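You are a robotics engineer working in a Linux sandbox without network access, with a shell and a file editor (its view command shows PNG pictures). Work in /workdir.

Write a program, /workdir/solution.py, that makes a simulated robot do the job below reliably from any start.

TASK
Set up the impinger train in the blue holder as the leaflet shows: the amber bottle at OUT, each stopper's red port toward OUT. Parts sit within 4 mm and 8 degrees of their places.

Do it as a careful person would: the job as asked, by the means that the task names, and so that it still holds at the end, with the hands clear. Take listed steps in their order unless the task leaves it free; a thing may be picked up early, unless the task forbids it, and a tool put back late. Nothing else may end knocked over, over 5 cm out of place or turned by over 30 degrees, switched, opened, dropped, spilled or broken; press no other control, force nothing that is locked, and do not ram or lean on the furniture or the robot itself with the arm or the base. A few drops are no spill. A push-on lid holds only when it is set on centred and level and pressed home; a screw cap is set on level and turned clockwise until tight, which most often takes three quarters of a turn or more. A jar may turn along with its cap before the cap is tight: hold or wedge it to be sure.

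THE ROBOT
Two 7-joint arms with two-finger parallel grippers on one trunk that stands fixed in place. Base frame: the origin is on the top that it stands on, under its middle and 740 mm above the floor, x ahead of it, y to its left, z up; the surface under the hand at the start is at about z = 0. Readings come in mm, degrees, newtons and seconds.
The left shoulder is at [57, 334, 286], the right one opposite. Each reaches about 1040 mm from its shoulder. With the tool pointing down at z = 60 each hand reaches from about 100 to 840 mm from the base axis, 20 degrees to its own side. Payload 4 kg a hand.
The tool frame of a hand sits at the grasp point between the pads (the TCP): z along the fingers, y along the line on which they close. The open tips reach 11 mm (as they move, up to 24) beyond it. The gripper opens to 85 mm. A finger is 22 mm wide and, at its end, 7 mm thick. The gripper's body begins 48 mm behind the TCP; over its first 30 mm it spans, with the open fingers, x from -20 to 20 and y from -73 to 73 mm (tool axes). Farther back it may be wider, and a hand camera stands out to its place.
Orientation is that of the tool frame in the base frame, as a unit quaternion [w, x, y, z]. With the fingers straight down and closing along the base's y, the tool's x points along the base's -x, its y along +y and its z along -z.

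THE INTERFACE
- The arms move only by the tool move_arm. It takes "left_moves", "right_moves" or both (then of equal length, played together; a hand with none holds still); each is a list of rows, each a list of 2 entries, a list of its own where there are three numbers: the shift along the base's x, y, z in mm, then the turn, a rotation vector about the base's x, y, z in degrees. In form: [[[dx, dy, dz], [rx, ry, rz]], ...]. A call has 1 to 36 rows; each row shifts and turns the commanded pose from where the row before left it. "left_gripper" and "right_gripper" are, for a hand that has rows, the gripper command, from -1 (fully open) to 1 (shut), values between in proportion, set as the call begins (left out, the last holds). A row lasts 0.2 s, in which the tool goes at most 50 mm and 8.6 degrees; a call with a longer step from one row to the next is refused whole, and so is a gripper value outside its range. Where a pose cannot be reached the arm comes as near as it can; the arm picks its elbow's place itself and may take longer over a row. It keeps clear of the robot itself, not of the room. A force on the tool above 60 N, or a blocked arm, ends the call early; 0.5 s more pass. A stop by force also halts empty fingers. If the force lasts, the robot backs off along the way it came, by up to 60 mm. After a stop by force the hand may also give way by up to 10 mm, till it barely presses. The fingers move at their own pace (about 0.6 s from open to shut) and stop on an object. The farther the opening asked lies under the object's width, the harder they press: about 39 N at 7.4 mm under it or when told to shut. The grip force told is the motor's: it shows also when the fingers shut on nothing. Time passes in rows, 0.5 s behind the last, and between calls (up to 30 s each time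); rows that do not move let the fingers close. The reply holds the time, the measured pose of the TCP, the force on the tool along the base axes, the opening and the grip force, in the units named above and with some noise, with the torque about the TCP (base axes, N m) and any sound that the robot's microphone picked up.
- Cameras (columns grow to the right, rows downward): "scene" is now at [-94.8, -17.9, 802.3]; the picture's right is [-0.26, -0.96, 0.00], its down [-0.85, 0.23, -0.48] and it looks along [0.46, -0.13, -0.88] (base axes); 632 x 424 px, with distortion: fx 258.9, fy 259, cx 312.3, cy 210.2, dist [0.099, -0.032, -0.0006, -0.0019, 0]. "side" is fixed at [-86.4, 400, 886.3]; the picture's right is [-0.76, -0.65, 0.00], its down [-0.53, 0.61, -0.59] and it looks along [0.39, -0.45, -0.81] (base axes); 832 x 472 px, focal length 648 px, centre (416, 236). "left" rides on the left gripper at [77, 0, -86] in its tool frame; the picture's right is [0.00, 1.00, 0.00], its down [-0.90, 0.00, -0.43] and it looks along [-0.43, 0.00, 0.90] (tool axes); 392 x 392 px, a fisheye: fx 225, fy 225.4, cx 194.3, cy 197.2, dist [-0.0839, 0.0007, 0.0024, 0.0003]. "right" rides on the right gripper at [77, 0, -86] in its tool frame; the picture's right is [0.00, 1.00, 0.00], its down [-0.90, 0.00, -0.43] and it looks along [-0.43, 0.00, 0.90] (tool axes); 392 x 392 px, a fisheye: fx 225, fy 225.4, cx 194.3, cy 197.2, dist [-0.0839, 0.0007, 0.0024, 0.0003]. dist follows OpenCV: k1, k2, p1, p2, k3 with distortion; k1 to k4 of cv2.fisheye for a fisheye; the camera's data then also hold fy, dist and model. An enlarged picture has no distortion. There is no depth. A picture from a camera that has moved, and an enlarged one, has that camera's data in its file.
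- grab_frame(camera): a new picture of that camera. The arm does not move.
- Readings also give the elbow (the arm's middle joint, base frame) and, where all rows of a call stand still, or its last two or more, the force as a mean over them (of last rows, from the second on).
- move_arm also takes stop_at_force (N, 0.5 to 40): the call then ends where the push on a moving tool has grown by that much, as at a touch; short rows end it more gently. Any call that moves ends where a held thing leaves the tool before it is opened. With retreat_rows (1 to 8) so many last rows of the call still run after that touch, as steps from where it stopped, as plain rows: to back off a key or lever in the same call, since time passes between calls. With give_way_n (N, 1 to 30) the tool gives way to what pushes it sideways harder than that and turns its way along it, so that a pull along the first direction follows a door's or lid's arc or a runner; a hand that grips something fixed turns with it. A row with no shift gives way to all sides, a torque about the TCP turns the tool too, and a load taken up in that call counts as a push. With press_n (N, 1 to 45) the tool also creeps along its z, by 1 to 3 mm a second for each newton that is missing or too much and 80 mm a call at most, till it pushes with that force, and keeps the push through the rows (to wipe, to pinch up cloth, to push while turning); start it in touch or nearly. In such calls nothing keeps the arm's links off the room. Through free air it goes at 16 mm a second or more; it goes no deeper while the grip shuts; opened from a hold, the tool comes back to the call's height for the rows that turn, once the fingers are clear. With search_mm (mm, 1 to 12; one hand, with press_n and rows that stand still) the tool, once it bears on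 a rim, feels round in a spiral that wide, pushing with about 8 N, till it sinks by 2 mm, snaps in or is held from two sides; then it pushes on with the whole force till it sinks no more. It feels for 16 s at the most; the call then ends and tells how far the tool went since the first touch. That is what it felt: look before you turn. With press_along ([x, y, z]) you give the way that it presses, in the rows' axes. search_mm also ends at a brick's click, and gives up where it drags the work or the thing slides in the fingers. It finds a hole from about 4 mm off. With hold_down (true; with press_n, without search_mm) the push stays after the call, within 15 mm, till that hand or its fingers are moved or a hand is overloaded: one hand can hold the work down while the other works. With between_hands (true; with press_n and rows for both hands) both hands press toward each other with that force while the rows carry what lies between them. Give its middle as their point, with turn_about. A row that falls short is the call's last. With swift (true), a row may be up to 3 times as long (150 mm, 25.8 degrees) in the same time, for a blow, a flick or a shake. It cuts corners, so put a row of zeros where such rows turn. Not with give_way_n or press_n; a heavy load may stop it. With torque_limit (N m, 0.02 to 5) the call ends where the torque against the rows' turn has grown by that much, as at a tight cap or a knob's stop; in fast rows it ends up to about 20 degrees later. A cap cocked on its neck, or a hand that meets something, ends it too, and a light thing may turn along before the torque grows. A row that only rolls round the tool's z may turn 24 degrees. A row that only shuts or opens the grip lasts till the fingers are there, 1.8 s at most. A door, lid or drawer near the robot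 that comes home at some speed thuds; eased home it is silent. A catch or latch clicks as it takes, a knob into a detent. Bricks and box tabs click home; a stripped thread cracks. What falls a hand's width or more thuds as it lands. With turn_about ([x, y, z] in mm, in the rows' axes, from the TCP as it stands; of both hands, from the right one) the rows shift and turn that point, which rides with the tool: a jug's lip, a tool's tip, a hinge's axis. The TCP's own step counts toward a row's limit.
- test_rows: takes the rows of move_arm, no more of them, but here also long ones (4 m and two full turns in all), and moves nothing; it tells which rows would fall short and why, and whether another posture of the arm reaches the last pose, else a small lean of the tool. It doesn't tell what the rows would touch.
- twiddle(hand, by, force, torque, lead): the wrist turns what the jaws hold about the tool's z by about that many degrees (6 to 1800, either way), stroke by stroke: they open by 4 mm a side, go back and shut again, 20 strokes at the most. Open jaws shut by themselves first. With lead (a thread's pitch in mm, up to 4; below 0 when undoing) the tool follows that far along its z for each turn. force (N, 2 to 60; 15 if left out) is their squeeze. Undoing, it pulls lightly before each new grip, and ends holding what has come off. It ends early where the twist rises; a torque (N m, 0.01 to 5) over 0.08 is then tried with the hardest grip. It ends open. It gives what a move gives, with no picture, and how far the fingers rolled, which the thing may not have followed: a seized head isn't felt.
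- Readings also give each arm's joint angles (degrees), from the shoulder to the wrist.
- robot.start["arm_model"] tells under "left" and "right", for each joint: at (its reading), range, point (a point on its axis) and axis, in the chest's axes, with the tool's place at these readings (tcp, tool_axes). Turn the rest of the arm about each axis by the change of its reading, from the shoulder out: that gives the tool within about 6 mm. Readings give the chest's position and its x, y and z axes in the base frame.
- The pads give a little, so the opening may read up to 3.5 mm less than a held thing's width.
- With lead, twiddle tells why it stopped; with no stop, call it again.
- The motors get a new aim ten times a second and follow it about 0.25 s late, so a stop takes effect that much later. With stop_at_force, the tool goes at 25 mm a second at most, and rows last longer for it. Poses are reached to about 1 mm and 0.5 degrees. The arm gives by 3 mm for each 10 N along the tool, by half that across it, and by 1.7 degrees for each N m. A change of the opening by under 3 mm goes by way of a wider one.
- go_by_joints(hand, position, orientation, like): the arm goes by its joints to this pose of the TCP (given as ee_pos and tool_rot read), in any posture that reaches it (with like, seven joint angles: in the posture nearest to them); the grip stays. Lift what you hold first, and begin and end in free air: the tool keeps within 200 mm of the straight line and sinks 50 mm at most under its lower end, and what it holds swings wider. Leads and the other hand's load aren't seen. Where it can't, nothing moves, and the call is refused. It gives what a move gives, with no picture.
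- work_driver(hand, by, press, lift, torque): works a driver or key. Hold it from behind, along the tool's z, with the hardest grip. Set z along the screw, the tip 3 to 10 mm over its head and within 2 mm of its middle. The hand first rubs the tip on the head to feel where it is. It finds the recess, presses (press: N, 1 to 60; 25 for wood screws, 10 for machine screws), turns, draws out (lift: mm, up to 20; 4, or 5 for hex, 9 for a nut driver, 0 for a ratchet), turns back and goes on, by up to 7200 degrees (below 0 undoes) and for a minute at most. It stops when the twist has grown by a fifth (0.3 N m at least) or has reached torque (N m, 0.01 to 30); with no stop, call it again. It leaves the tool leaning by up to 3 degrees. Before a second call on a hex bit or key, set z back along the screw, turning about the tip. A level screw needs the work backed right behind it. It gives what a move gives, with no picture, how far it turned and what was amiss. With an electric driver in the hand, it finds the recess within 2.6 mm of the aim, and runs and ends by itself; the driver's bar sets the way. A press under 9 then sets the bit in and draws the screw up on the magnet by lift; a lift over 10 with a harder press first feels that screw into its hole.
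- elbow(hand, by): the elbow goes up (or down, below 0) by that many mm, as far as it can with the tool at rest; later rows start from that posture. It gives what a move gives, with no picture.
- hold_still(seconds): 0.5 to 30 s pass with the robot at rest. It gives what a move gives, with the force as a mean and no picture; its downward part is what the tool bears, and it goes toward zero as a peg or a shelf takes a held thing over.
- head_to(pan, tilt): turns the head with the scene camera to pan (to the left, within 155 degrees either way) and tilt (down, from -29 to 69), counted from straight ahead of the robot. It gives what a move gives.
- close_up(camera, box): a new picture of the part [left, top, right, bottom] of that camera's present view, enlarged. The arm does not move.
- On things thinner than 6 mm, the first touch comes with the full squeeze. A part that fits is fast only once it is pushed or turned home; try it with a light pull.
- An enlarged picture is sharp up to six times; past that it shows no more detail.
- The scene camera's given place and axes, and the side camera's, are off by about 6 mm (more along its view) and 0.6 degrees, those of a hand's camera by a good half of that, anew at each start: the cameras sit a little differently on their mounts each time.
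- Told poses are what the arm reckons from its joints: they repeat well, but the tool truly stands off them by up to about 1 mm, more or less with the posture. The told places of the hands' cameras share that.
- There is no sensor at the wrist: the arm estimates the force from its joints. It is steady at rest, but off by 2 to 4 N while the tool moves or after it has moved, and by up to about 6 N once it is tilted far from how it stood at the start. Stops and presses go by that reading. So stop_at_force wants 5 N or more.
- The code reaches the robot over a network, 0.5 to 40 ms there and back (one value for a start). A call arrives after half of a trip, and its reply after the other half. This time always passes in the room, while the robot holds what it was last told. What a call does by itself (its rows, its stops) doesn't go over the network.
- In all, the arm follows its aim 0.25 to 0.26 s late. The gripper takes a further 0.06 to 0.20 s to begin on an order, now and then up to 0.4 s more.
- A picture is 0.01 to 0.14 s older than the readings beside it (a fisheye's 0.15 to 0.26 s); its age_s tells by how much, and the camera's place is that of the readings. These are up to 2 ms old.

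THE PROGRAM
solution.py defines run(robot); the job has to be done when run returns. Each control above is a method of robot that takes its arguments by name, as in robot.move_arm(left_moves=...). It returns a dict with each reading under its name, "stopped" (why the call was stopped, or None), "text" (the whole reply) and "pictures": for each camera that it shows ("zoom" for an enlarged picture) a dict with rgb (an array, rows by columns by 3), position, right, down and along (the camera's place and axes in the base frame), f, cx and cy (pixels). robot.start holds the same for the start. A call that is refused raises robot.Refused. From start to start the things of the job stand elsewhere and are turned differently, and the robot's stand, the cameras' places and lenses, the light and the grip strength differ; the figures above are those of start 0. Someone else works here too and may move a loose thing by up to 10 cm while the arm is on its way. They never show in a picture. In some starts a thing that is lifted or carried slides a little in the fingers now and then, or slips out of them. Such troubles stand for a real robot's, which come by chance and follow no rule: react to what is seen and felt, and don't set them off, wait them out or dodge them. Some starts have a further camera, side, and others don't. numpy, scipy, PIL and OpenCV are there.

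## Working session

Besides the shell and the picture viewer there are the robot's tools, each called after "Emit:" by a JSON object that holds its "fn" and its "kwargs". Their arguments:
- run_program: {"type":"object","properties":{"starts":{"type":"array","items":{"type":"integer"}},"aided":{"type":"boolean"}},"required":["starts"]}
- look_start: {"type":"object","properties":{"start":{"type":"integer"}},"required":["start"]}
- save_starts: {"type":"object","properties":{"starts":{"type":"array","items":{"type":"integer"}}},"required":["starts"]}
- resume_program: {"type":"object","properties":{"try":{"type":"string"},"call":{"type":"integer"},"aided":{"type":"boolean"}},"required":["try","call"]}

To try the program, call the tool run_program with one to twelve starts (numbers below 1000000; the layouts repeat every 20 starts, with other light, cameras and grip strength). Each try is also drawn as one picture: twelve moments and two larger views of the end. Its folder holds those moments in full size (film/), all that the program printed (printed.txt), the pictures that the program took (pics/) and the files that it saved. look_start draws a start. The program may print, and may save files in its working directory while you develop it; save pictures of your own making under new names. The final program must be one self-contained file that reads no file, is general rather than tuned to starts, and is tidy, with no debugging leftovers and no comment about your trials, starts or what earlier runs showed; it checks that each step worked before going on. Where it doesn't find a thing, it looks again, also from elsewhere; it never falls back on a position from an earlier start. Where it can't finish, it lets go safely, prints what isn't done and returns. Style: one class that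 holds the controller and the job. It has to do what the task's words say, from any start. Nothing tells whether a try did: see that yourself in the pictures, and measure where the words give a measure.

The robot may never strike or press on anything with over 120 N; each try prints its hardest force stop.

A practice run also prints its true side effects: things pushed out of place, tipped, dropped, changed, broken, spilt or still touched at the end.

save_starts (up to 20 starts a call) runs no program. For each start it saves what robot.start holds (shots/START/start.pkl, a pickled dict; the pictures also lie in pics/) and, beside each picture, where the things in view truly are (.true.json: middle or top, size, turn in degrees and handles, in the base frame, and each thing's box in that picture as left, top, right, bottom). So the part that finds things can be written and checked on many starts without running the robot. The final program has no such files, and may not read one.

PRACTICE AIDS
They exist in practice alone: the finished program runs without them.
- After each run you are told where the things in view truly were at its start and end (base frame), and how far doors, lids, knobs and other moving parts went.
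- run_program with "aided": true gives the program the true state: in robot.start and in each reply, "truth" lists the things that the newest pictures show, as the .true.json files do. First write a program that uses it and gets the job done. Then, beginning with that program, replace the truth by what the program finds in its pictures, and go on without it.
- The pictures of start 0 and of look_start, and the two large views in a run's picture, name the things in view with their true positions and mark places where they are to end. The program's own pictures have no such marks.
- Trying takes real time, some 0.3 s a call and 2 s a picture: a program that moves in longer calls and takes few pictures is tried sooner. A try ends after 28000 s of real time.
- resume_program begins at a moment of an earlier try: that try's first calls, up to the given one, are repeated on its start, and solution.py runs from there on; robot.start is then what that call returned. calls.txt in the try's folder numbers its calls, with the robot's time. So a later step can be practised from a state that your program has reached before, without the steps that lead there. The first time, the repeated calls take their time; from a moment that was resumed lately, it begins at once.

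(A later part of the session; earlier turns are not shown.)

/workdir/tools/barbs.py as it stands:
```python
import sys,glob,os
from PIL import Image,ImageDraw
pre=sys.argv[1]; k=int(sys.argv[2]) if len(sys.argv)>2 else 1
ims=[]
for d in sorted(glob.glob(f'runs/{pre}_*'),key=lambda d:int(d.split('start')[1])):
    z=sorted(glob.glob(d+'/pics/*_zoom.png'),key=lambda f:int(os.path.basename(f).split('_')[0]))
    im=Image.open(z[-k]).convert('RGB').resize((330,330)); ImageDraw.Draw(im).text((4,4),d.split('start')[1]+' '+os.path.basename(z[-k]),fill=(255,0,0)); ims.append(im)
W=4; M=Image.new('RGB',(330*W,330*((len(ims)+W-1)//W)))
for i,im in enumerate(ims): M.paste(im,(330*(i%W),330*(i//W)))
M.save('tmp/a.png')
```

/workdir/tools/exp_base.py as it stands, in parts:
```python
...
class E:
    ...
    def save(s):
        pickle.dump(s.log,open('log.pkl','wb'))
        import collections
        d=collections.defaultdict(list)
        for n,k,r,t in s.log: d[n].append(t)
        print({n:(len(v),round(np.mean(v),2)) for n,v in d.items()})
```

View /workdir/tmp/a.png

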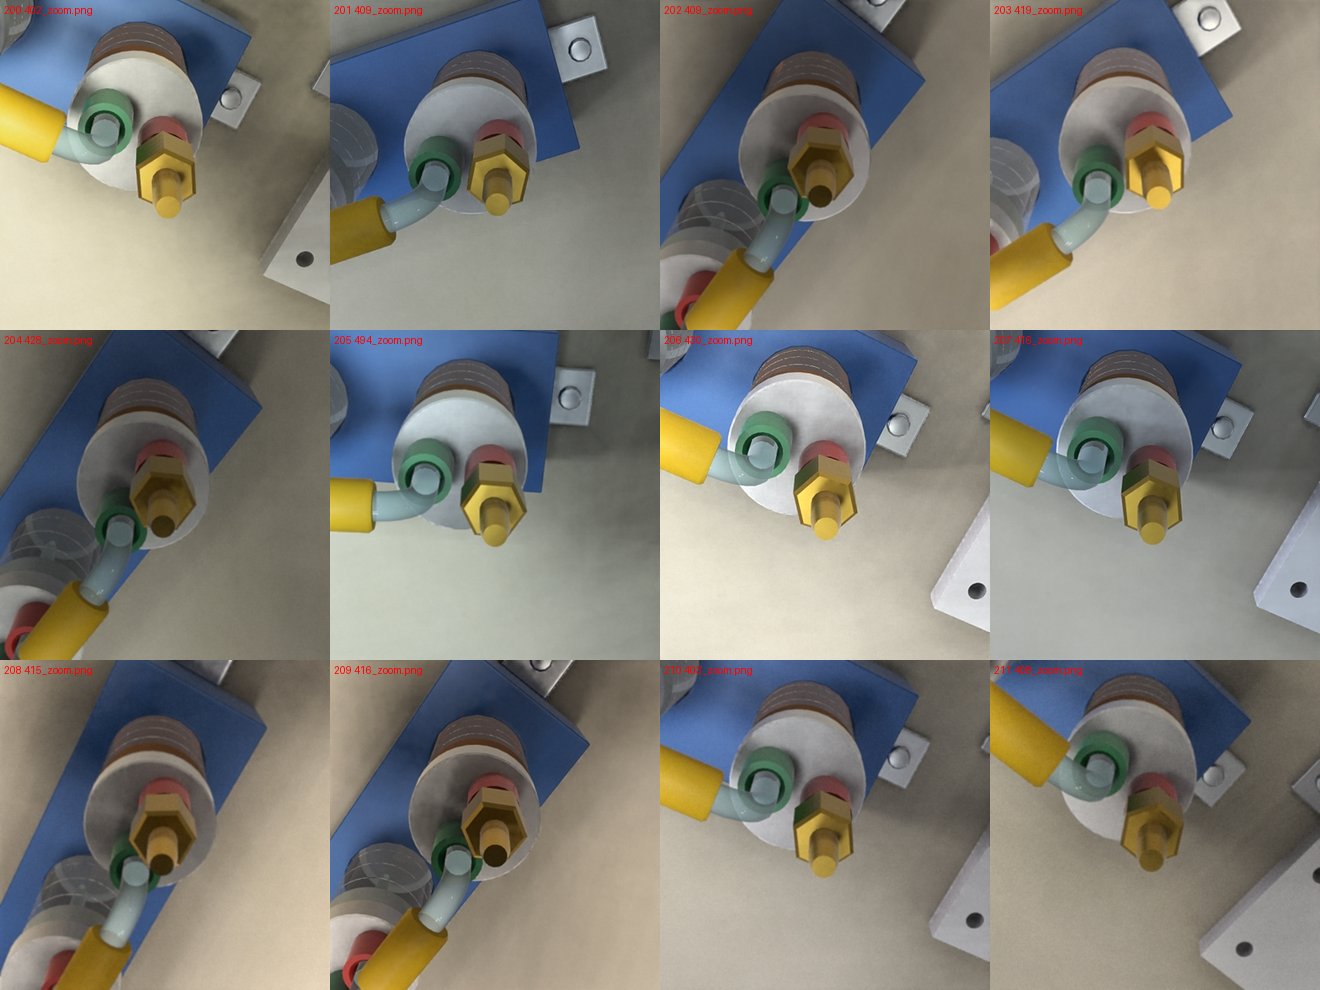

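View /workdir/runs/016_start204/film.png

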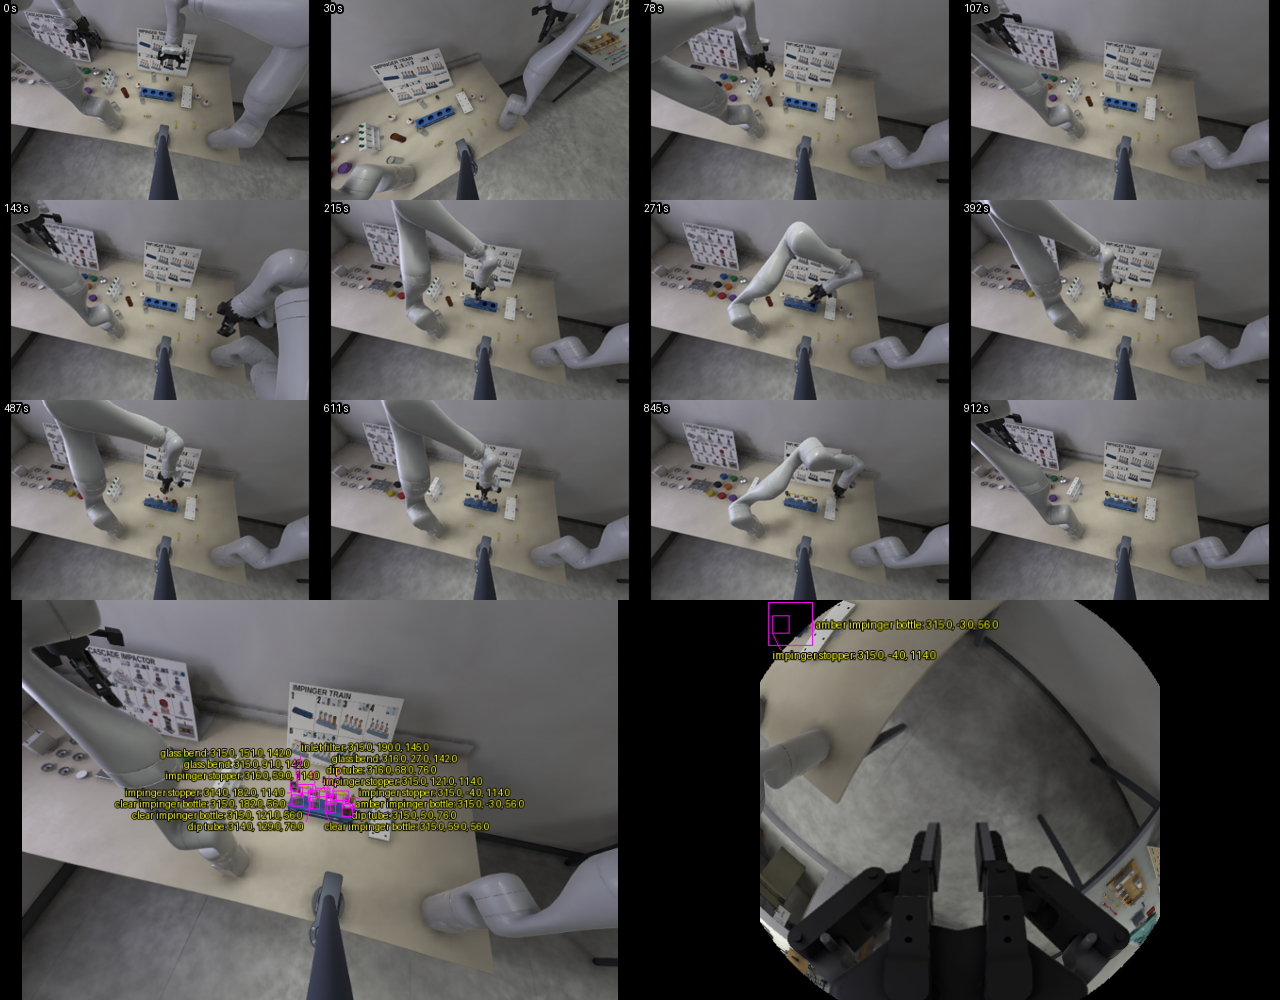

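Emit:
{"fn": "run_program", "kwargs": {"starts": [212,213,214,215,216,217,218,219,234,236,239,248]}}

```text
start 212: the program ran to its end; ended at 887 s after 371 calls; force stops 0; side effects: none; picture: runs/017_start212/film.png
truly, at the start (base frame, mm): clear impinger bottle middle [174.0, 218.0, 50.0], turned 30.0 degrees; impinger stopper middle [447.0, 230.0, 20.0], turned -40.0 degrees; dip tube middle [285.0, 460.0, 64.0], turned 90.0 degrees; clear impinger bottle middle [115.0, 263.0, 50.0], turned 86.0 degrees; impinger stopper middle [417.0, 327.0, 20.0], turned -94.0 degrees; dip tube middle [325.0, 460.0, 64.0], turned 90.0 degrees; clear impinger bottle middle [368.0, 204.0, 50.0], turned -159.0 degrees; impinger stopper middle [364.0, -312.0, 20.0], turned -105.0 degrees; dip tube middle [365.0, 460.0, 64.0], turned 90.0 degrees; amber impinger bottle middle [251.0, 344.0, 50.0], turned 63.0 degrees; impinger stopper middle [242.0, -266.0, 20.0], turned -2.0 degrees; dip tube middle [405.0, 460.0, 64.0], turned 90.0 degrees; glass bend middle [180.0, 104.0, 20.0], turned 68.0 degrees; glass bend middle [362.0, -216.0, 20.0], turned 15.0 degrees; glass bend middle [447.0, -224.0, 20.0], turned -43.0 degrees; inlet filter middle [410.0, 116.0, 23.0], turned 118.0 degrees
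truly, at the end (base frame, mm): clear impinger bottle middle [315.0, 121.0, 56.0], turned 151.0 degrees; impinger stopper middle [315.0, 121.0, 114.0], turned -90.0 degrees; dip tube middle [315.0, 129.0, 76.0], turned 180.0 degrees; clear impinger bottle middle [315.0, 59.0, 56.0], turned 56.0 degrees; impinger stopper middle [316.0, 182.0, 114.0], turned -89.0 degrees; dip tube middle [316.0, 190.0, 76.0], turned 1.0 degrees; clear impinger bottle middle [316.0, 183.0, 56.0], turned -99.0 degrees; impinger stopper middle [316.0, 60.0, 114.0], turned -94.0 degrees; dip tube middle [315.0, 7.0, 76.0], turned 1.0 degrees; amber impinger bottle middle [315.0, -2.0, 56.0], turned -11.0 degrees; impinger stopper middle [315.0, -2.0, 114.0], turned -90.0 degrees; dip tube middle [316.0, 68.0, 76.0], turned 1.0 degrees; glass bend middle [315.0, 29.0, 142.0], turned -91.0 degrees; glass bend middle [316.0, 152.0, 142.0], turned 89.0 degrees; glass bend middle [316.0, 90.0, 142.0], turned -90.0 degrees; inlet filter middle [317.0, 190.0, 145.0], turned -32.0 degrees
the stopper is not where it was
the train is set up

start 213: the program ran to its end; ended at 844 s after 366 calls; force stops 0; side effects: none; picture: runs/017_start213/film.png
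truly, at the start (base frame, mm): clear impinger bottle middle [188.0, 92.0, 50.0], turned -92.0 degrees; impinger stopper middle [469.0, 82.0, 20.0], turned 145.0 degrees; dip tube middle [285.0, 260.0, 64.0], turned 90.0 degrees; clear impinger bottle middle [383.0, 146.0, 50.0], turned 112.0 degrees; impinger stopper middle [527.0, 216.0, 20.0], turned -166.0 degrees; dip tube middle [325.0, 260.0, 64.0], turned 90.0 degrees; clear impinger bottle middle [413.0, -25.0, 50.0], turned 97.0 degrees; impinger stopper middle [171.0, -219.0, 20.0], turned -140.0 degrees; dip tube middle [365.0, 260.0, 64.0], turned 90.0 degrees; amber impinger bottle middle [252.0, 164.0, 50.0], turned 164.0 degrees; impinger stopper middle [300.0, -505.0, 20.0], turned -86.0 degrees; dip tube middle [405.0, 260.0, 64.0], turned 90.0 degrees; glass bend middle [389.0, -199.0, 20.0], turned 121.0 degrees; glass bend middle [385.0, 43.0, 20.0], turned -170.0 degrees; glass bend middle [370.0, -99.0, 20.0], turned 131.0 degrees; inlet filter middle [271.0, -134.0, 23.0], turned -145.0 degrees
truly, at the end (base frame, mm): clear impinger bottle middle [315.0, -141.0, 56.0], turned 27.0 degrees; impinger stopper middle [316.0, -17.0, 114.0], turned -89.0 degrees; dip tube middle [315.0, -194.0, 76.0], turned -152.0 degrees; clear impinger bottle middle [315.0, -17.0, 56.0], turned -143.0 degrees; impinger stopper middle [316.0, -79.0, 114.0], turned -89.0 degrees; dip tube middle [316.0, -133.0, 76.0], turned 0.0 degrees; clear impinger bottle middle [315.0, -79.0, 56.0], turned -142.0 degrees; impinger stopper middle [316.0, -141.0, 114.0], turned -92.0 degrees; dip tube middle [316.0, -9.0, 76.0], turned 1.0 degrees; amber impinger bottle middle [315.0, -203.0, 56.0], turned -90.0 degrees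; impinger stopper middle [316.0, -203.0, 114.0], turned -91.0 degrees; dip tube middle [316.0, -70.0, 76.0], turned 2.0 degrees; glass bend middle [316.0, -110.0, 142.0], turned 90.0 degrees; glass bend middle [316.0, -49.0, 142.0], turned -90.0 degrees; glass bend middle [316.0, -171.0, 142.0], turned 89.0 degrees; inlet filter middle [315.0, -9.0, 145.0], turned -41.0 degrees
the amber bottle slid in the fingers
the train is set up

start 214: the program ran to its end; ended at 885 s after 378 calls; force stops 0; side effects: none; picture: runs/017_start214/film.png
truly, at the start (base frame, mm): clear impinger bottle middle [133.0, -74.0, 50.0], turned -112.0 degrees; impinger stopper middle [343.0, -21.0, 20.0], turned 55.0 degrees; dip tube middle [235.0, 310.0, 64.0], turned 90.0 degrees; clear impinger bottle middle [123.0, 149.0, 50.0], turned 37.0 degrees; impinger stopper middle [431.0, 131.0, 20.0], turned -140.0 degrees; dip tube middle [275.0, 310.0, 64.0], turned 90.0 degrees; clear impinger bottle middle [296.0, 84.0, 50.0], turned -167.0 degrees; impinger stopper middle [226.0, -493.0, 20.0], turned -133.0 degrees; dip tube middle [315.0, 310.0, 64.0], turned 90.0 degrees; amber impinger bottle middle [289.0, 211.0, 50.0], turned -125.0 degrees; impinger stopper middle [310.0, -488.0, 20.0], turned -166.0 degrees; dip tube middle [355.0, 310.0, 64.0], turned 90.0 degrees; glass bend middle [68.0, -108.0, 20.0], turned -101.0 degrees; glass bend middle [177.0, -380.0, 20.0], turned 82.0 degrees; glass bend middle [315.0, -421.0, 20.0], turned 9.0 degrees; inlet filter middle [327.0, -182.0, 23.0], turned -43.0 degrees
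truly, at the end (base frame, mm): clear impinger bottle middle [265.0, -29.0, 56.0], turned -160.0 degrees; impinger stopper middle [265.0, -29.0, 114.0], turned -90.0 degrees; dip tube middle [264.0, -144.0, 76.0], turned -1.0 degrees; clear impinger bottle middle [266.0, -91.0, 56.0], turned 157.0 degrees; impinger stopper middle [266.0, 33.0, 114.0], turned -94.0 degrees; dip tube middle [266.0, -82.0, 76.0], turned 1.0 degrees; clear impinger bottle middle [265.0, 33.0, 56.0], turned -46.0 degrees; impinger stopper middle [264.0, -152.0, 114.0], turned -90.0 degrees; dip tube middle [266.0, -20.0, 76.0], turned -21.0 degrees; amber impinger bottle middle [265.0, -153.0, 56.0], turned 160.0 degrees; impinger stopper middle [266.0, -91.0, 114.0], turned -89.0 degrees; dip tube middle [266.0, 42.0, 76.0], turned 1.0 degrees; glass bend middle [265.0, -122.0, 142.0], turned -93.0 degrees; glass bend middle [266.0, -60.0, 142.0], turned -89.0 degrees; glass bend middle [265.0, 2.0, 142.0], turned -89.0 degrees; inlet filter middle [267.0, 40.0, 145.0], turned 49.0 degrees
the stopper is not where it was
the train is set up

start 215: the program ran to its end; ended at 916 s after 375 calls; force stops 0; side effects: none; picture: runs/017_start215/film.png
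truly, at the start (base frame, mm): clear impinger bottle middle [217.0, 88.0, 50.0], turned -111.0 degrees; impinger stopper middle [370.0, 119.0, 20.0], turned 170.0 degrees; dip tube middle [285.0, 360.0, 64.0], turned 90.0 degrees; clear impinger bottle middle [47.0, 207.0, 50.0], turned 3.0 degrees; impinger stopper middle [512.0, 144.0, 20.0], turned 10.0 degrees; dip tube middle [325.0, 360.0, 64.0], turned 90.0 degrees; clear impinger bottle middle [364.0, 201.0, 50.0], turned 16.0 degrees; impinger stopper middle [207.0, -432.0, 20.0], turned 8.0 degrees; dip tube middle [365.0, 360.0, 64.0], turned 90.0 degrees; amber impinger bottle middle [264.0, 304.0, 50.0], turned -85.0 degrees; impinger stopper middle [274.0, -356.0, 20.0], turned 36.0 degrees; dip tube middle [405.0, 360.0, 64.0], turned 90.0 degrees; glass bend middle [442.0, -381.0, 20.0], turned 90.0 degrees; glass bend middle [385.0, 44.0, 20.0], turned -156.0 degrees; glass bend middle [157.0, -333.0, 20.0], turned 95.0 degrees; inlet filter middle [252.0, -149.0, 23.0], turned -147.0 degrees
truly, at the end (base frame, mm): clear impinger bottle middle [315.0, 21.0, 56.0], turned -51.0 degrees; impinger stopper middle [314.0, 82.0, 114.0], turned -91.0 degrees; dip tube middle [316.0, -95.0, 76.0], turned 1.0 degrees; clear impinger bottle middle [315.0, -41.0, 56.0], turned 63.0 degrees; impinger stopper middle [315.0, 21.0, 114.0], turned -91.0 degrees; dip tube middle [316.0, -33.0, 76.0], turned 0.0 degrees; clear impinger bottle middle [315.0, 83.0, 56.0], turned 122.0 degrees; impinger stopper middle [316.0, -104.0, 114.0], turned -91.0 degrees; dip tube middle [315.0, 90.0, 76.0], turned -1.0 degrees; amber impinger bottle middle [315.0, -103.0, 56.0], turned -84.0 degrees; impinger stopper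 middle [315.0, -41.0, 114.0], turned -91.0 degrees; dip tube middle [316.0, 29.0, 76.0], turned 1.0 degrees; glass bend middle [315.0, -10.0, 142.0], turned 91.0 degrees; glass bend middle [315.0, 52.0, 142.0], turned 93.0 degrees; glass bend middle [316.0, -72.0, 142.0], turned 92.0 degrees; inlet filter middle [315.0, 90.0, 145.0], turned -42.0 degrees
the train is set up

start 216: the program ran to its end; ended at 911 s after 378 calls; force stops 0; side effects: none; picture: runs/017_start216/film.png
truly, at the start (base frame, mm): clear impinger bottle middle [140.0, -20.0, 50.0], turned 166.0 degrees; impinger stopper middle [506.0, 103.0, 20.0], turned 56.0 degrees; dip tube middle [285.0, 260.0, 64.0], turned 90.0 degrees; clear impinger bottle middle [144.0, 139.0, 50.0], turned 95.0 degrees; impinger stopper middle [598.0, 115.0, 20.0], turned -58.0 degrees; dip tube middle [325.0, 260.0, 64.0], turned 90.0 degrees; clear impinger bottle middle [399.0, 10.0, 50.0], turned -88.0 degrees; impinger stopper middle [200.0, -253.0, 20.0], turned 81.0 degrees; dip tube middle [365.0, 260.0, 64.0], turned 90.0 degrees; amber impinger bottle middle [281.0, 139.0, 50.0], turned -3.0 degrees; impinger stopper middle [413.0, -223.0, 20.0], turned -44.0 degrees; dip tube middle [405.0, 260.0, 64.0], turned 90.0 degrees; glass bend middle [242.0, -186.0, 20.0], turned 39.0 degrees; glass bend middle [437.0, -108.0, 20.0], turned -16.0 degrees; glass bend middle [340.0, -458.0, 20.0], turned -167.0 degrees; inlet filter middle [386.0, -166.0, 23.0], turned -159.0 degrees
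truly, at the end (base frame, mm): clear impinger bottle middle [316.0, -141.0, 56.0], turned 75.0 degrees; impinger stopper middle [316.0, -17.0, 114.0], turned -90.0 degrees; dip tube middle [315.0, -195.0, 76.0], turned 16.0 degrees; clear impinger bottle middle [315.0, -79.0, 56.0], turned -143.0 degrees; impinger stopper middle [315.0, -79.0, 114.0], turned -90.0 degrees; dip tube middle [316.0, -133.0, 76.0], turned 0.0 degrees; clear impinger bottle middle [315.0, -17.0, 56.0], turned 34.0 degrees; impinger stopper middle [315.0, -203.0, 114.0], turned -90.0 degrees; dip tube middle [316.0, -9.0, 76.0], turned 1.0 degrees; amber impinger bottle middle [315.0, -203.0, 56.0], turned -62.0 degrees; impinger stopper middle [316.0, -142.0, 114.0], turned -90.0 degrees; dip tube middle [316.0, -71.0, 76.0], turned 1.0 degrees; glass bend middle [315.0, -172.0, 142.0], turned 90.0 degrees; glass bend middle [315.0, -111.0, 142.0], turned -90.0 degrees; glass bend middle [316.0, -47.0, 142.0], turned 90.0 degrees; inlet filter middle [316.0, -9.0, 145.0], turned 156.0 degrees
the train is set up

start 217: the program ran to its end; ended at 836 s after 362 calls; force stops 0; side effects: none; picture: runs/017_start217/film.png
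truly, at the start (base frame, mm): clear impinger bottle middle [170.0, 83.0, 50.0], turned -22.0 degrees; impinger stopper middle [393.0, 52.0, 20.0], turned 93.0 degrees; dip tube middle [285.0, 310.0, 64.0], turned 90.0 degrees; clear impinger bottle middle [143.0, 165.0, 50.0], turned 101.0 degrees; impinger stopper middle [444.0, 256.0, 20.0], turned 159.0 degrees; dip tube middle [325.0, 310.0, 64.0], turned 90.0 degrees; clear impinger bottle middle [458.0, 52.0, 50.0], turned 99.0 degrees; impinger stopper middle [193.0, -383.0, 20.0], turned -23.0 degrees; dip tube middle [365.0, 310.0, 64.0], turned 90.0 degrees; amber impinger bottle middle [361.0, 160.0, 50.0], turned 40.0 degrees; impinger stopper middle [460.0, -430.0, 20.0], turned -12.0 degrees; dip tube middle [405.0, 310.0, 64.0], turned 90.0 degrees; glass bend middle [443.0, -18.0, 20.0], turned -10.0 degrees; glass bend middle [409.0, -180.0, 20.0], turned 169.0 degrees; glass bend middle [238.0, 6.0, 20.0], turned 80.0 degrees; inlet filter middle [425.0, -110.0, 23.0], turned 57.0 degrees
truly, at the end (base frame, mm): clear impinger bottle middle [315.0, -29.0, 56.0], turned 98.0 degrees; impinger stopper middle [316.0, 32.0, 114.0], turned -92.0 degrees; dip tube middle [316.0, -145.0, 76.0], turned 0.0 degrees; clear impinger bottle middle [315.0, -91.0, 56.0], turned -139.0 degrees; impinger stopper middle [315.0, -30.0, 114.0], turned -89.0 degrees; dip tube middle [316.0, -83.0, 76.0], turned 1.0 degrees; clear impinger bottle middle [315.0, 33.0, 56.0], turned -6.0 degrees; impinger stopper middle [316.0, -153.0, 114.0], turned -91.0 degrees; dip tube middle [317.0, 41.0, 76.0], turned 23.0 degrees; amber impinger bottle middle [316.0, -153.0, 56.0], turned 100.0 degrees; impinger stopper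 middle [316.0, -91.0, 114.0], turned -89.0 degrees; dip tube middle [315.0, -21.0, 76.0], turned -16.0 degrees; glass bend middle [315.0, 1.0, 142.0], turned -91.0 degrees; glass bend middle [315.0, -60.0, 142.0], turned 92.0 degrees; glass bend middle [316.0, -122.0, 142.0], turned 91.0 degrees; inlet filter middle [316.0, 41.0, 145.0], turned 102.0 degrees
the train is set up

start 218: the program ran to its end; ended at 976 s after 416 calls; force stops 0; side effects: none; picture: runs/017_start218/film.png
truly, at the start (base frame, mm): clear impinger bottle middle [98.0, -44.0, 50.0], turned -20.0 degrees; impinger stopper middle [401.0, 35.0, 20.0], turned -89.0 degrees; dip tube middle [235.0, 310.0, 64.0], turned 90.0 degrees; clear impinger bottle middle [100.0, 131.0, 50.0], turned 13.0 degrees; impinger stopper middle [418.0, 273.0, 20.0], turned 46.0 degrees; dip tube middle [275.0, 310.0, 64.0], turned 90.0 degrees; clear impinger bottle middle [336.0, 90.0, 50.0], turned -162.0 degrees; impinger stopper middle [24.0, -249.0, 20.0], turned -74.0 degrees; dip tube middle [315.0, 310.0, 64.0], turned 90.0 degrees; amber impinger bottle middle [338.0, 195.0, 50.0], turned -61.0 degrees; impinger stopper middle [271.0, -408.0, 20.0], turned -4.0 degrees; dip tube middle [355.0, 310.0, 64.0], turned 90.0 degrees; glass bend middle [414.0, -82.0, 20.0], turned -39.0 degrees; glass bend middle [301.0, -526.0, 20.0], turned -53.0 degrees; glass bend middle [366.0, -154.0, 20.0], turned -137.0 degrees; inlet filter middle [309.0, -40.0, 23.0], turned -82.0 degrees
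truly, at the end (base frame, mm): clear impinger bottle middle [265.0, -91.0, 56.0], turned -32.0 degrees; impinger stopper middle [265.0, 32.0, 114.0], turned -91.0 degrees; dip tube middle [266.0, -21.0, 76.0], turned 0.0 degrees; clear impinger bottle middle [265.0, -29.0, 56.0], turned 133.0 degrees; impinger stopper middle [266.0, -29.0, 114.0], turned -92.0 degrees; dip tube middle [265.0, -83.0, 76.0], turned -1.0 degrees; clear impinger bottle middle [265.0, 33.0, 56.0], turned -44.0 degrees; impinger stopper middle [265.0, -154.0, 114.0], turned -91.0 degrees; dip tube middle [266.0, -145.0, 76.0], turned 0.0 degrees; amber impinger bottle middle [265.0, -153.0, 56.0], turned 29.0 degrees; impinger stopper middle [265.0, -91.0, 114.0], turned -90.0 degrees; dip tube middle [266.0, 41.0, 76.0], turned 1.0 degrees; glass bend middle [265.0, 1.0, 142.0], turned -89.0 degrees; glass bend middle [265.0, -123.0, 142.0], turned -88.0 degrees; glass bend middle [265.0, -61.0, 142.0], turned -92.0 degrees; inlet filter middle [266.0, 41.0, 145.0], turned -157.0 degrees
the stopper is not where it was
the train is set up

start 219: the program ran to its end; ended at 913 s after 397 calls; force stops 0; side effects: none; picture: runs/017_start219/film.png
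truly, at the start (base frame, mm): clear impinger bottle middle [117.0, -3.0, 50.0], turned -88.0 degrees; impinger stopper middle [433.0, -55.0, 20.0], turned -116.0 degrees; dip tube middle [285.0, 360.0, 64.0], turned 90.0 degrees; clear impinger bottle middle [125.0, 174.0, 50.0], turned -134.0 degrees; impinger stopper middle [455.0, 244.0, 20.0], turned 130.0 degrees; dip tube middle [325.0, 360.0, 64.0], turned 90.0 degrees; clear impinger bottle middle [409.0, 148.0, 50.0], turned -168.0 degrees; impinger stopper middle [160.0, -321.0, 20.0], turned 77.0 degrees; dip tube middle [365.0, 360.0, 64.0], turned 90.0 degrees; amber impinger bottle middle [282.0, 178.0, 50.0], turned 147.0 degrees; impinger stopper middle [199.0, -255.0, 20.0], turned -164.0 degrees; dip tube middle [405.0, 360.0, 64.0], turned 90.0 degrees; glass bend middle [380.0, -330.0, 20.0], turned 6.0 degrees; glass bend middle [363.0, -109.0, 20.0], turned 72.0 degrees; glass bend middle [482.0, -389.0, 20.0], turned -132.0 degrees; inlet filter middle [414.0, -179.0, 11.0], turned 90.0 degrees
truly, at the end (base frame, mm): clear impinger bottle middle [316.0, -41.0, 56.0], turned -163.0 degrees; impinger stopper middle [316.0, 82.0, 114.0], turned -89.0 degrees; dip tube middle [316.0, -32.0, 76.0], turned -1.0 degrees; clear impinger bottle middle [316.0, 21.0, 56.0], turned -15.0 degrees; impinger stopper middle [316.0, 21.0, 114.0], turned -90.0 degrees; dip tube middle [316.0, 90.0, 76.0], turned 0.0 degrees; clear impinger bottle middle [315.0, 83.0, 56.0], turned -64.0 degrees; impinger stopper middle [315.0, -104.0, 114.0], turned -90.0 degrees; dip tube middle [315.0, -95.0, 76.0], turned -1.0 degrees; amber impinger bottle middle [315.0, -103.0, 56.0], turned -93.0 degrees;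 impinger stopper middle [316.0, -41.0, 114.0], turned -91.0 degrees; dip tube middle [316.0, 30.0, 76.0], turned 0.0 degrees; glass bend middle [316.0, 51.0, 142.0], turned -90.0 degrees; glass bend middle [316.0, -73.0, 142.0], turned -91.0 degrees; glass bend middle [316.0, -11.0, 142.0], turned -89.0 degrees; inlet filter middle [316.0, 90.0, 145.0], turned -100.0 degrees
the train is set up

start 234: the program ran to its end; ended at 840 s after 363 calls; force stops 0; side effects: none; picture: runs/017_start234/film.png
truly, at the start (base frame, mm): clear impinger bottle middle [133.0, -74.0, 50.0], turned -112.0 degrees; impinger stopper middle [343.0, -21.0, 20.0], turned 55.0 degrees; dip tube middle [235.0, 310.0, 64.0], turned 90.0 degrees; clear impinger bottle middle [123.0, 149.0, 50.0], turned 37.0 degrees; impinger stopper middle [431.0, 131.0, 20.0], turned -140.0 degrees; dip tube middle [275.0, 310.0, 64.0], turned 90.0 degrees; clear impinger bottle middle [296.0, 84.0, 50.0], turned -167.0 degrees; impinger stopper middle [226.0, -493.0, 20.0], turned -133.0 degrees; dip tube middle [315.0, 310.0, 64.0], turned 90.0 degrees; amber impinger bottle middle [289.0, 211.0, 50.0], turned -125.0 degrees; impinger stopper middle [310.0, -488.0, 20.0], turned -166.0 degrees; dip tube middle [355.0, 310.0, 64.0], turned 90.0 degrees; glass bend middle [68.0, -108.0, 20.0], turned -101.0 degrees; glass bend middle [177.0, -380.0, 20.0], turned 82.0 degrees; glass bend middle [315.0, -421.0, 20.0], turned 9.0 degrees; inlet filter middle [327.0, -182.0, 23.0], turned -43.0 degrees
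truly, at the end (base frame, mm): clear impinger bottle middle [265.0, -28.0, 56.0], turned 128.0 degrees; impinger stopper middle [264.0, -29.0, 114.0], turned -90.0 degrees; dip tube middle [266.0, -145.0, 76.0], turned 0.0 degrees; clear impinger bottle middle [266.0, -91.0, 56.0], turned 157.0 degrees; impinger stopper middle [265.0, 33.0, 114.0], turned -92.0 degrees; dip tube middle [266.0, -83.0, 76.0], turned 1.0 degrees; clear impinger bottle middle [265.0, 33.0, 56.0], turned -46.0 degrees; impinger stopper middle [266.0, -153.0, 114.0], turned -93.0 degrees; dip tube middle [264.0, -21.0, 76.0], turned 0.0 degrees; amber impinger bottle middle [265.0, -152.0, 56.0], turned -140.0 degrees; impinger stopper middle [266.0, -92.0, 114.0], turned -88.0 degrees; dip tube middle [265.0, 41.0, 76.0], turned 0.0 degrees; glass bend middle [265.0, -60.0, 142.0], turned -88.0 degrees; glass bend middle [266.0, -123.0, 142.0], turned -91.0 degrees; glass bend middle [264.0, 1.0, 142.0], turned -91.0 degrees; inlet filter middle [265.0, 41.0, 145.0], turned 47.0 degrees
the train is set up

start 236: the program ran to its end; ended at 849 s after 363 calls; force stops 0; side effects: none; picture: runs/017_start236/film.png
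truly, at the start (base frame, mm): clear impinger bottle middle [140.0, -20.0, 50.0], turned 166.0 degrees; impinger stopper middle [506.0, 103.0, 20.0], turned 56.0 degrees; dip tube middle [285.0, 260.0, 64.0], turned 90.0 degrees; clear impinger bottle middle [143.0, 140.0, 50.0], turned 96.0 degrees; impinger stopper middle [598.0, 116.0, 20.0], turned -58.0 degrees; dip tube middle [325.0, 260.0, 64.0], turned 90.0 degrees; clear impinger bottle middle [399.0, 10.0, 50.0], turned -88.0 degrees; impinger stopper middle [200.0, -253.0, 20.0], turned 81.0 degrees; dip tube middle [365.0, 260.0, 64.0], turned 90.0 degrees; amber impinger bottle middle [281.0, 139.0, 50.0], turned -3.0 degrees; impinger stopper middle [413.0, -223.0, 20.0], turned -44.0 degrees; dip tube middle [405.0, 260.0, 64.0], turned 90.0 degrees; glass bend middle [243.0, -186.0, 20.0], turned 39.0 degrees; glass bend middle [437.0, -108.0, 20.0], turned -16.0 degrees; glass bend middle [340.0, -458.0, 20.0], turned -167.0 degrees; inlet filter middle [386.0, -166.0, 23.0], turned -159.0 degrees
truly, at the end (base frame, mm): clear impinger bottle middle [316.0, -141.0, 56.0], turned 136.0 degrees; impinger stopper middle [316.0, -17.0, 114.0], turned -90.0 degrees; dip tube middle [316.0, -194.0, 76.0], turned -74.0 degrees; clear impinger bottle middle [315.0, -79.0, 56.0], turned -143.0 degrees; impinger stopper middle [316.0, -79.0, 114.0], turned -89.0 degrees; dip tube middle [316.0, -132.0, 76.0], turned -1.0 degrees; clear impinger bottle middle [315.0, -17.0, 56.0], turned 3.0 degrees; impinger stopper middle [316.0, -203.0, 114.0], turned -89.0 degrees; dip tube middle [316.0, -9.0, 76.0], turned 0.0 degrees; amber impinger bottle middle [315.0, -202.0, 56.0], turned 103.0 degrees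; impinger stopper middle [315.0, -141.0, 114.0], turned -88.0 degrees; dip tube middle [316.0, -70.0, 76.0], turned 0.0 degrees; glass bend middle [316.0, -172.0, 142.0], turned 89.0 degrees; glass bend middle [316.0, -110.0, 142.0], turned -90.0 degrees; glass bend middle [316.0, -48.0, 142.0], turned -89.0 degrees; inlet filter middle [316.0, -9.0, 145.0], turned 157.0 degrees
the fingers cannot get at the hose barb
the train is set up

start 239: the program ran to its end; ended at 914 s after 395 calls; force stops 0; side effects: none; picture: runs/017_start239/film.png
truly, at the start (base frame, mm): clear impinger bottle middle [117.0, -3.0, 50.0], turned -88.0 degrees; impinger stopper middle [433.0, -55.0, 20.0], turned -116.0 degrees; dip tube middle [285.0, 360.0, 64.0], turned 90.0 degrees; clear impinger bottle middle [125.0, 174.0, 50.0], turned -134.0 degrees; impinger stopper middle [455.0, 244.0, 20.0], turned 130.0 degrees; dip tube middle [325.0, 360.0, 64.0], turned 90.0 degrees; clear impinger bottle middle [409.0, 148.0, 50.0], turned -168.0 degrees; impinger stopper middle [160.0, -321.0, 20.0], turned 77.0 degrees; dip tube middle [365.0, 360.0, 64.0], turned 90.0 degrees; amber impinger bottle middle [282.0, 178.0, 50.0], turned 147.0 degrees; impinger stopper middle [199.0, -255.0, 20.0], turned -164.0 degrees; dip tube middle [405.0, 360.0, 64.0], turned 90.0 degrees; glass bend middle [380.0, -330.0, 20.0], turned 6.0 degrees; glass bend middle [363.0, -109.0, 20.0], turned 72.0 degrees; glass bend middle [482.0, -389.0, 20.0], turned -132.0 degrees; inlet filter middle [414.0, -179.0, 11.0], turned 90.0 degrees
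truly, at the end (base frame, mm): clear impinger bottle middle [315.0, -42.0, 56.0], turned -163.0 degrees; impinger stopper middle [316.0, 83.0, 114.0], turned -90.0 degrees; dip tube middle [315.0, -95.0, 76.0], turned 0.0 degrees; clear impinger bottle middle [316.0, 20.0, 56.0], turned -14.0 degrees; impinger stopper middle [316.0, 21.0, 114.0], turned -90.0 degrees; dip tube middle [316.0, -33.0, 76.0], turned 1.0 degrees; clear impinger bottle middle [315.0, 83.0, 56.0], turned -64.0 degrees; impinger stopper middle [315.0, -104.0, 114.0], turned -91.0 degrees; dip tube middle [316.0, 92.0, 76.0], turned -1.0 degrees; amber impinger bottle middle [315.0, -103.0, 56.0], turned -92.0 degrees; impinger stopper middle [315.0, -41.0, 114.0], turned -89.0 degrees; dip tube middle [316.0, 30.0, 76.0], turned 1.0 degrees; glass bend middle [316.0, 51.0, 142.0], turned -90.0 degrees; glass bend middle [316.0, -73.0, 142.0], turned -91.0 degrees; glass bend middle [316.0, -11.0, 142.0], turned -90.0 degrees; inlet filter middle [317.0, 92.0, 145.0], turned -100.0 degrees
the train is set up

start 248: the program ran to its end; ended at 834 s after 358 calls; force stops 0; side effects: none; picture: runs/017_start248/film.png
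truly, at the start (base frame, mm): clear impinger bottle middle [186.0, 49.0, 50.0], turned 56.0 degrees; impinger stopper middle [310.0, 227.0, 20.0], turned 57.0 degrees; dip tube middle [235.0, 410.0, 64.0], turned 90.0 degrees; clear impinger bottle middle [162.0, 323.0, 50.0], turned 77.0 degrees; impinger stopper middle [478.0, 343.0, 20.0], turned -173.0 degrees; dip tube middle [275.0, 410.0, 64.0], turned 90.0 degrees; clear impinger bottle middle [213.0, 224.0, 50.0], turned -13.0 degrees; impinger stopper middle [302.0, -316.0, 20.0], turned -159.0 degrees; dip tube middle [315.0, 410.0, 64.0], turned 90.0 degrees; amber impinger bottle middle [230.0, 322.0, 50.0], turned -103.0 degrees; impinger stopper middle [221.0, -400.0, 20.0], turned 149.0 degrees; dip tube middle [355.0, 410.0, 64.0], turned 90.0 degrees; glass bend middle [116.0, -42.0, 20.0], turned -42.0 degrees; glass bend middle [192.0, -341.0, 20.0], turned 176.0 degrees; glass bend middle [385.0, -40.0, 20.0], turned -38.0 degrees; inlet filter middle [183.0, -271.0, 23.0], turned 18.0 degrees
truly, at the end (base frame, mm): clear impinger bottle middle [265.0, 133.0, 56.0], turned 175.0 degrees; impinger stopper middle [266.0, 71.0, 114.0], turned -90.0 degrees; dip tube middle [265.0, -45.0, 76.0], turned -30.0 degrees; clear impinger bottle middle [265.0, 9.0, 56.0], turned 2.0 degrees; impinger stopper middle [265.0, 133.0, 114.0], turned -91.0 degrees; dip tube middle [266.0, 17.0, 76.0], turned 0.0 degrees; clear impinger bottle middle [265.0, 71.0, 56.0], turned 106.0 degrees; impinger stopper middle [265.0, 9.0, 114.0], turned -90.0 degrees; dip tube middle [266.0, 79.0, 76.0], turned 0.0 degrees; amber impinger bottle middle [265.0, -54.0, 56.0], turned -13.0 degrees; impinger stopper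 middle [265.0, -54.0, 114.0], turned -90.0 degrees; dip tube middle [265.0, 141.0, 76.0], turned -1.0 degrees; glass bend middle [265.0, -23.0, 142.0], turned -90.0 degrees; glass bend middle [266.0, 41.0, 142.0], turned 89.0 degrees; glass bend middle [265.0, 101.0, 142.0], turned -88.0 degrees; inlet filter middle [265.0, 141.0, 145.0], turned -87.0 degrees
the train is set up
```

```bash
cd /workdir; cmp solution.py tmp/solution_016.py && echo same; python3 tools/barbs.py 017
```

```text
same
```

View /workdir/tmp/a.png

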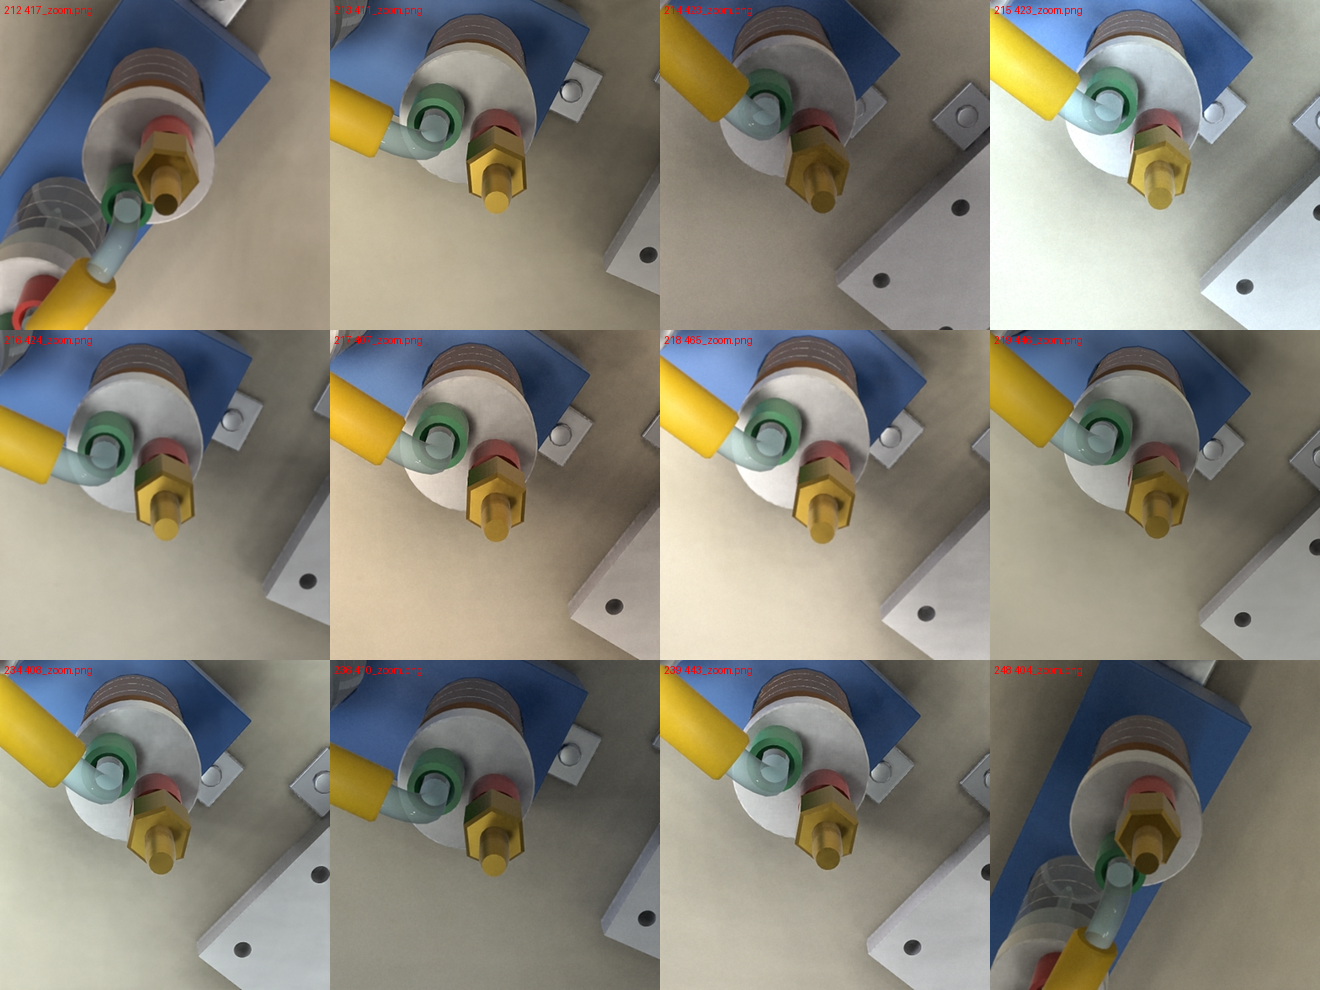

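```bash
cd /workdir; tail -48 runs/017_start236/calls.txt | cut -c1-150; ls runs/017_start236/pics | grep zoom.png | tail -22 | tr '\n' ' '
```

```text
316 758.8 s move_arm
317 758.8 s close_up
318 760.6 s move_arm
319 762.3 s move_arm
320 766.5 s move_arm
321 766.5 s close_up
322 771.6 s move_arm
323 771.6 s close_up
324 776.5 s move_arm
325 777.9 s move_arm
326 779.8 s move_arm
327 779.8 s close_up
328 786.5 s move_arm
329 791.6 s move_arm
330 791.6 s close_up
331 795.2 s move_arm
332 795.2 s close_up
333 798.6 s move_arm
334 798.6 s close_up
335 800.2 s move_arm
336 801.9 s move_arm
337 806.1 s move_arm
338 806.1 s close_up
339 812.5 s move_arm
340 812.5 s close_up
341 817.1 s move_arm
342 818.4 s move_arm
343 820.3 s move_arm
344 820.3 s close_up
345 825.6 s move_arm
346 825.6 s close_up
347 827.7 s move_arm
348 827.7 s close_up
349 829.7 s move_arm
350 829.7 s close_up
351 831.6 s move_arm
352 831.6 s close_up
353 834.1 s move_arm
354 834.1 s close_up
355 836.4 s move_arm
356 836.4 s close_up
357 838.9 s move_arm
358 838.9 s close_up
359 841.8 s move_arm
360 841.8 s close_up
361 844.7 s move_arm
362 844.7 s close_up
363 848.7 s move_arm
356_zoom.png 358_zoom.png 360_zoom.png 363_zoom.png 367_zoom.png 369_zoom.png 373_zoom.png 376_zoom.png 378_zoom.png 380_zoom.png 385_zoom.png 387_zoom.png 391_zoom.png 393_zoom.png 395_zoom.png 397_zoom.png 399_zoom.png 401_zoom.png 403_zoom.png 405_zoom.png 407_zoom.png 410_zoom.png 
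```

```bash
cd /workdir; python3 - <<'EOF'
from PIL import Image,ImageDraw
ims=[]
for n in (369,373,376,378,380,385,387,391):
    im=Image.open(f'runs/017_start236/pics/{n}_zoom.png').convert('RGB').resize((380,380)); ImageDraw.Draw(im).text((4,4),str(n),fill=(255,0,0)); ims.append(im)
M=Image.new('RGB',(380*4,760))
for i,im in enumerate(ims): M.paste(im,(380*(i%4),380*(i//4)))
M.save('tmp/a.png')
import glob,os
ims=[]
for d in sorted(glob.glob('runs/016_*')+glob.glob('runs/017_*')):
    z=sorted(glob.glob(d+'/pics/*_zoom.png'),key=lambda f:int(os.path.basename(f).split('_')[0]))
    im=Image.open(z[-12]).convert('RGB'); w,h=im.size; im=im.resize((300,300),Image.LANCZOS); ImageDraw.Draw(im).text((4,4),d.split('start')[1],fill=(255,0,0)); ims.append(im)
M=Image.new('RGB',(300*6,300*4))
for i,im in enumerate(ims): M.paste(im,(300*(i%6),300*(i//6)))
M.save('tmp/b.png')
EOF
```

```text
(no output)
```

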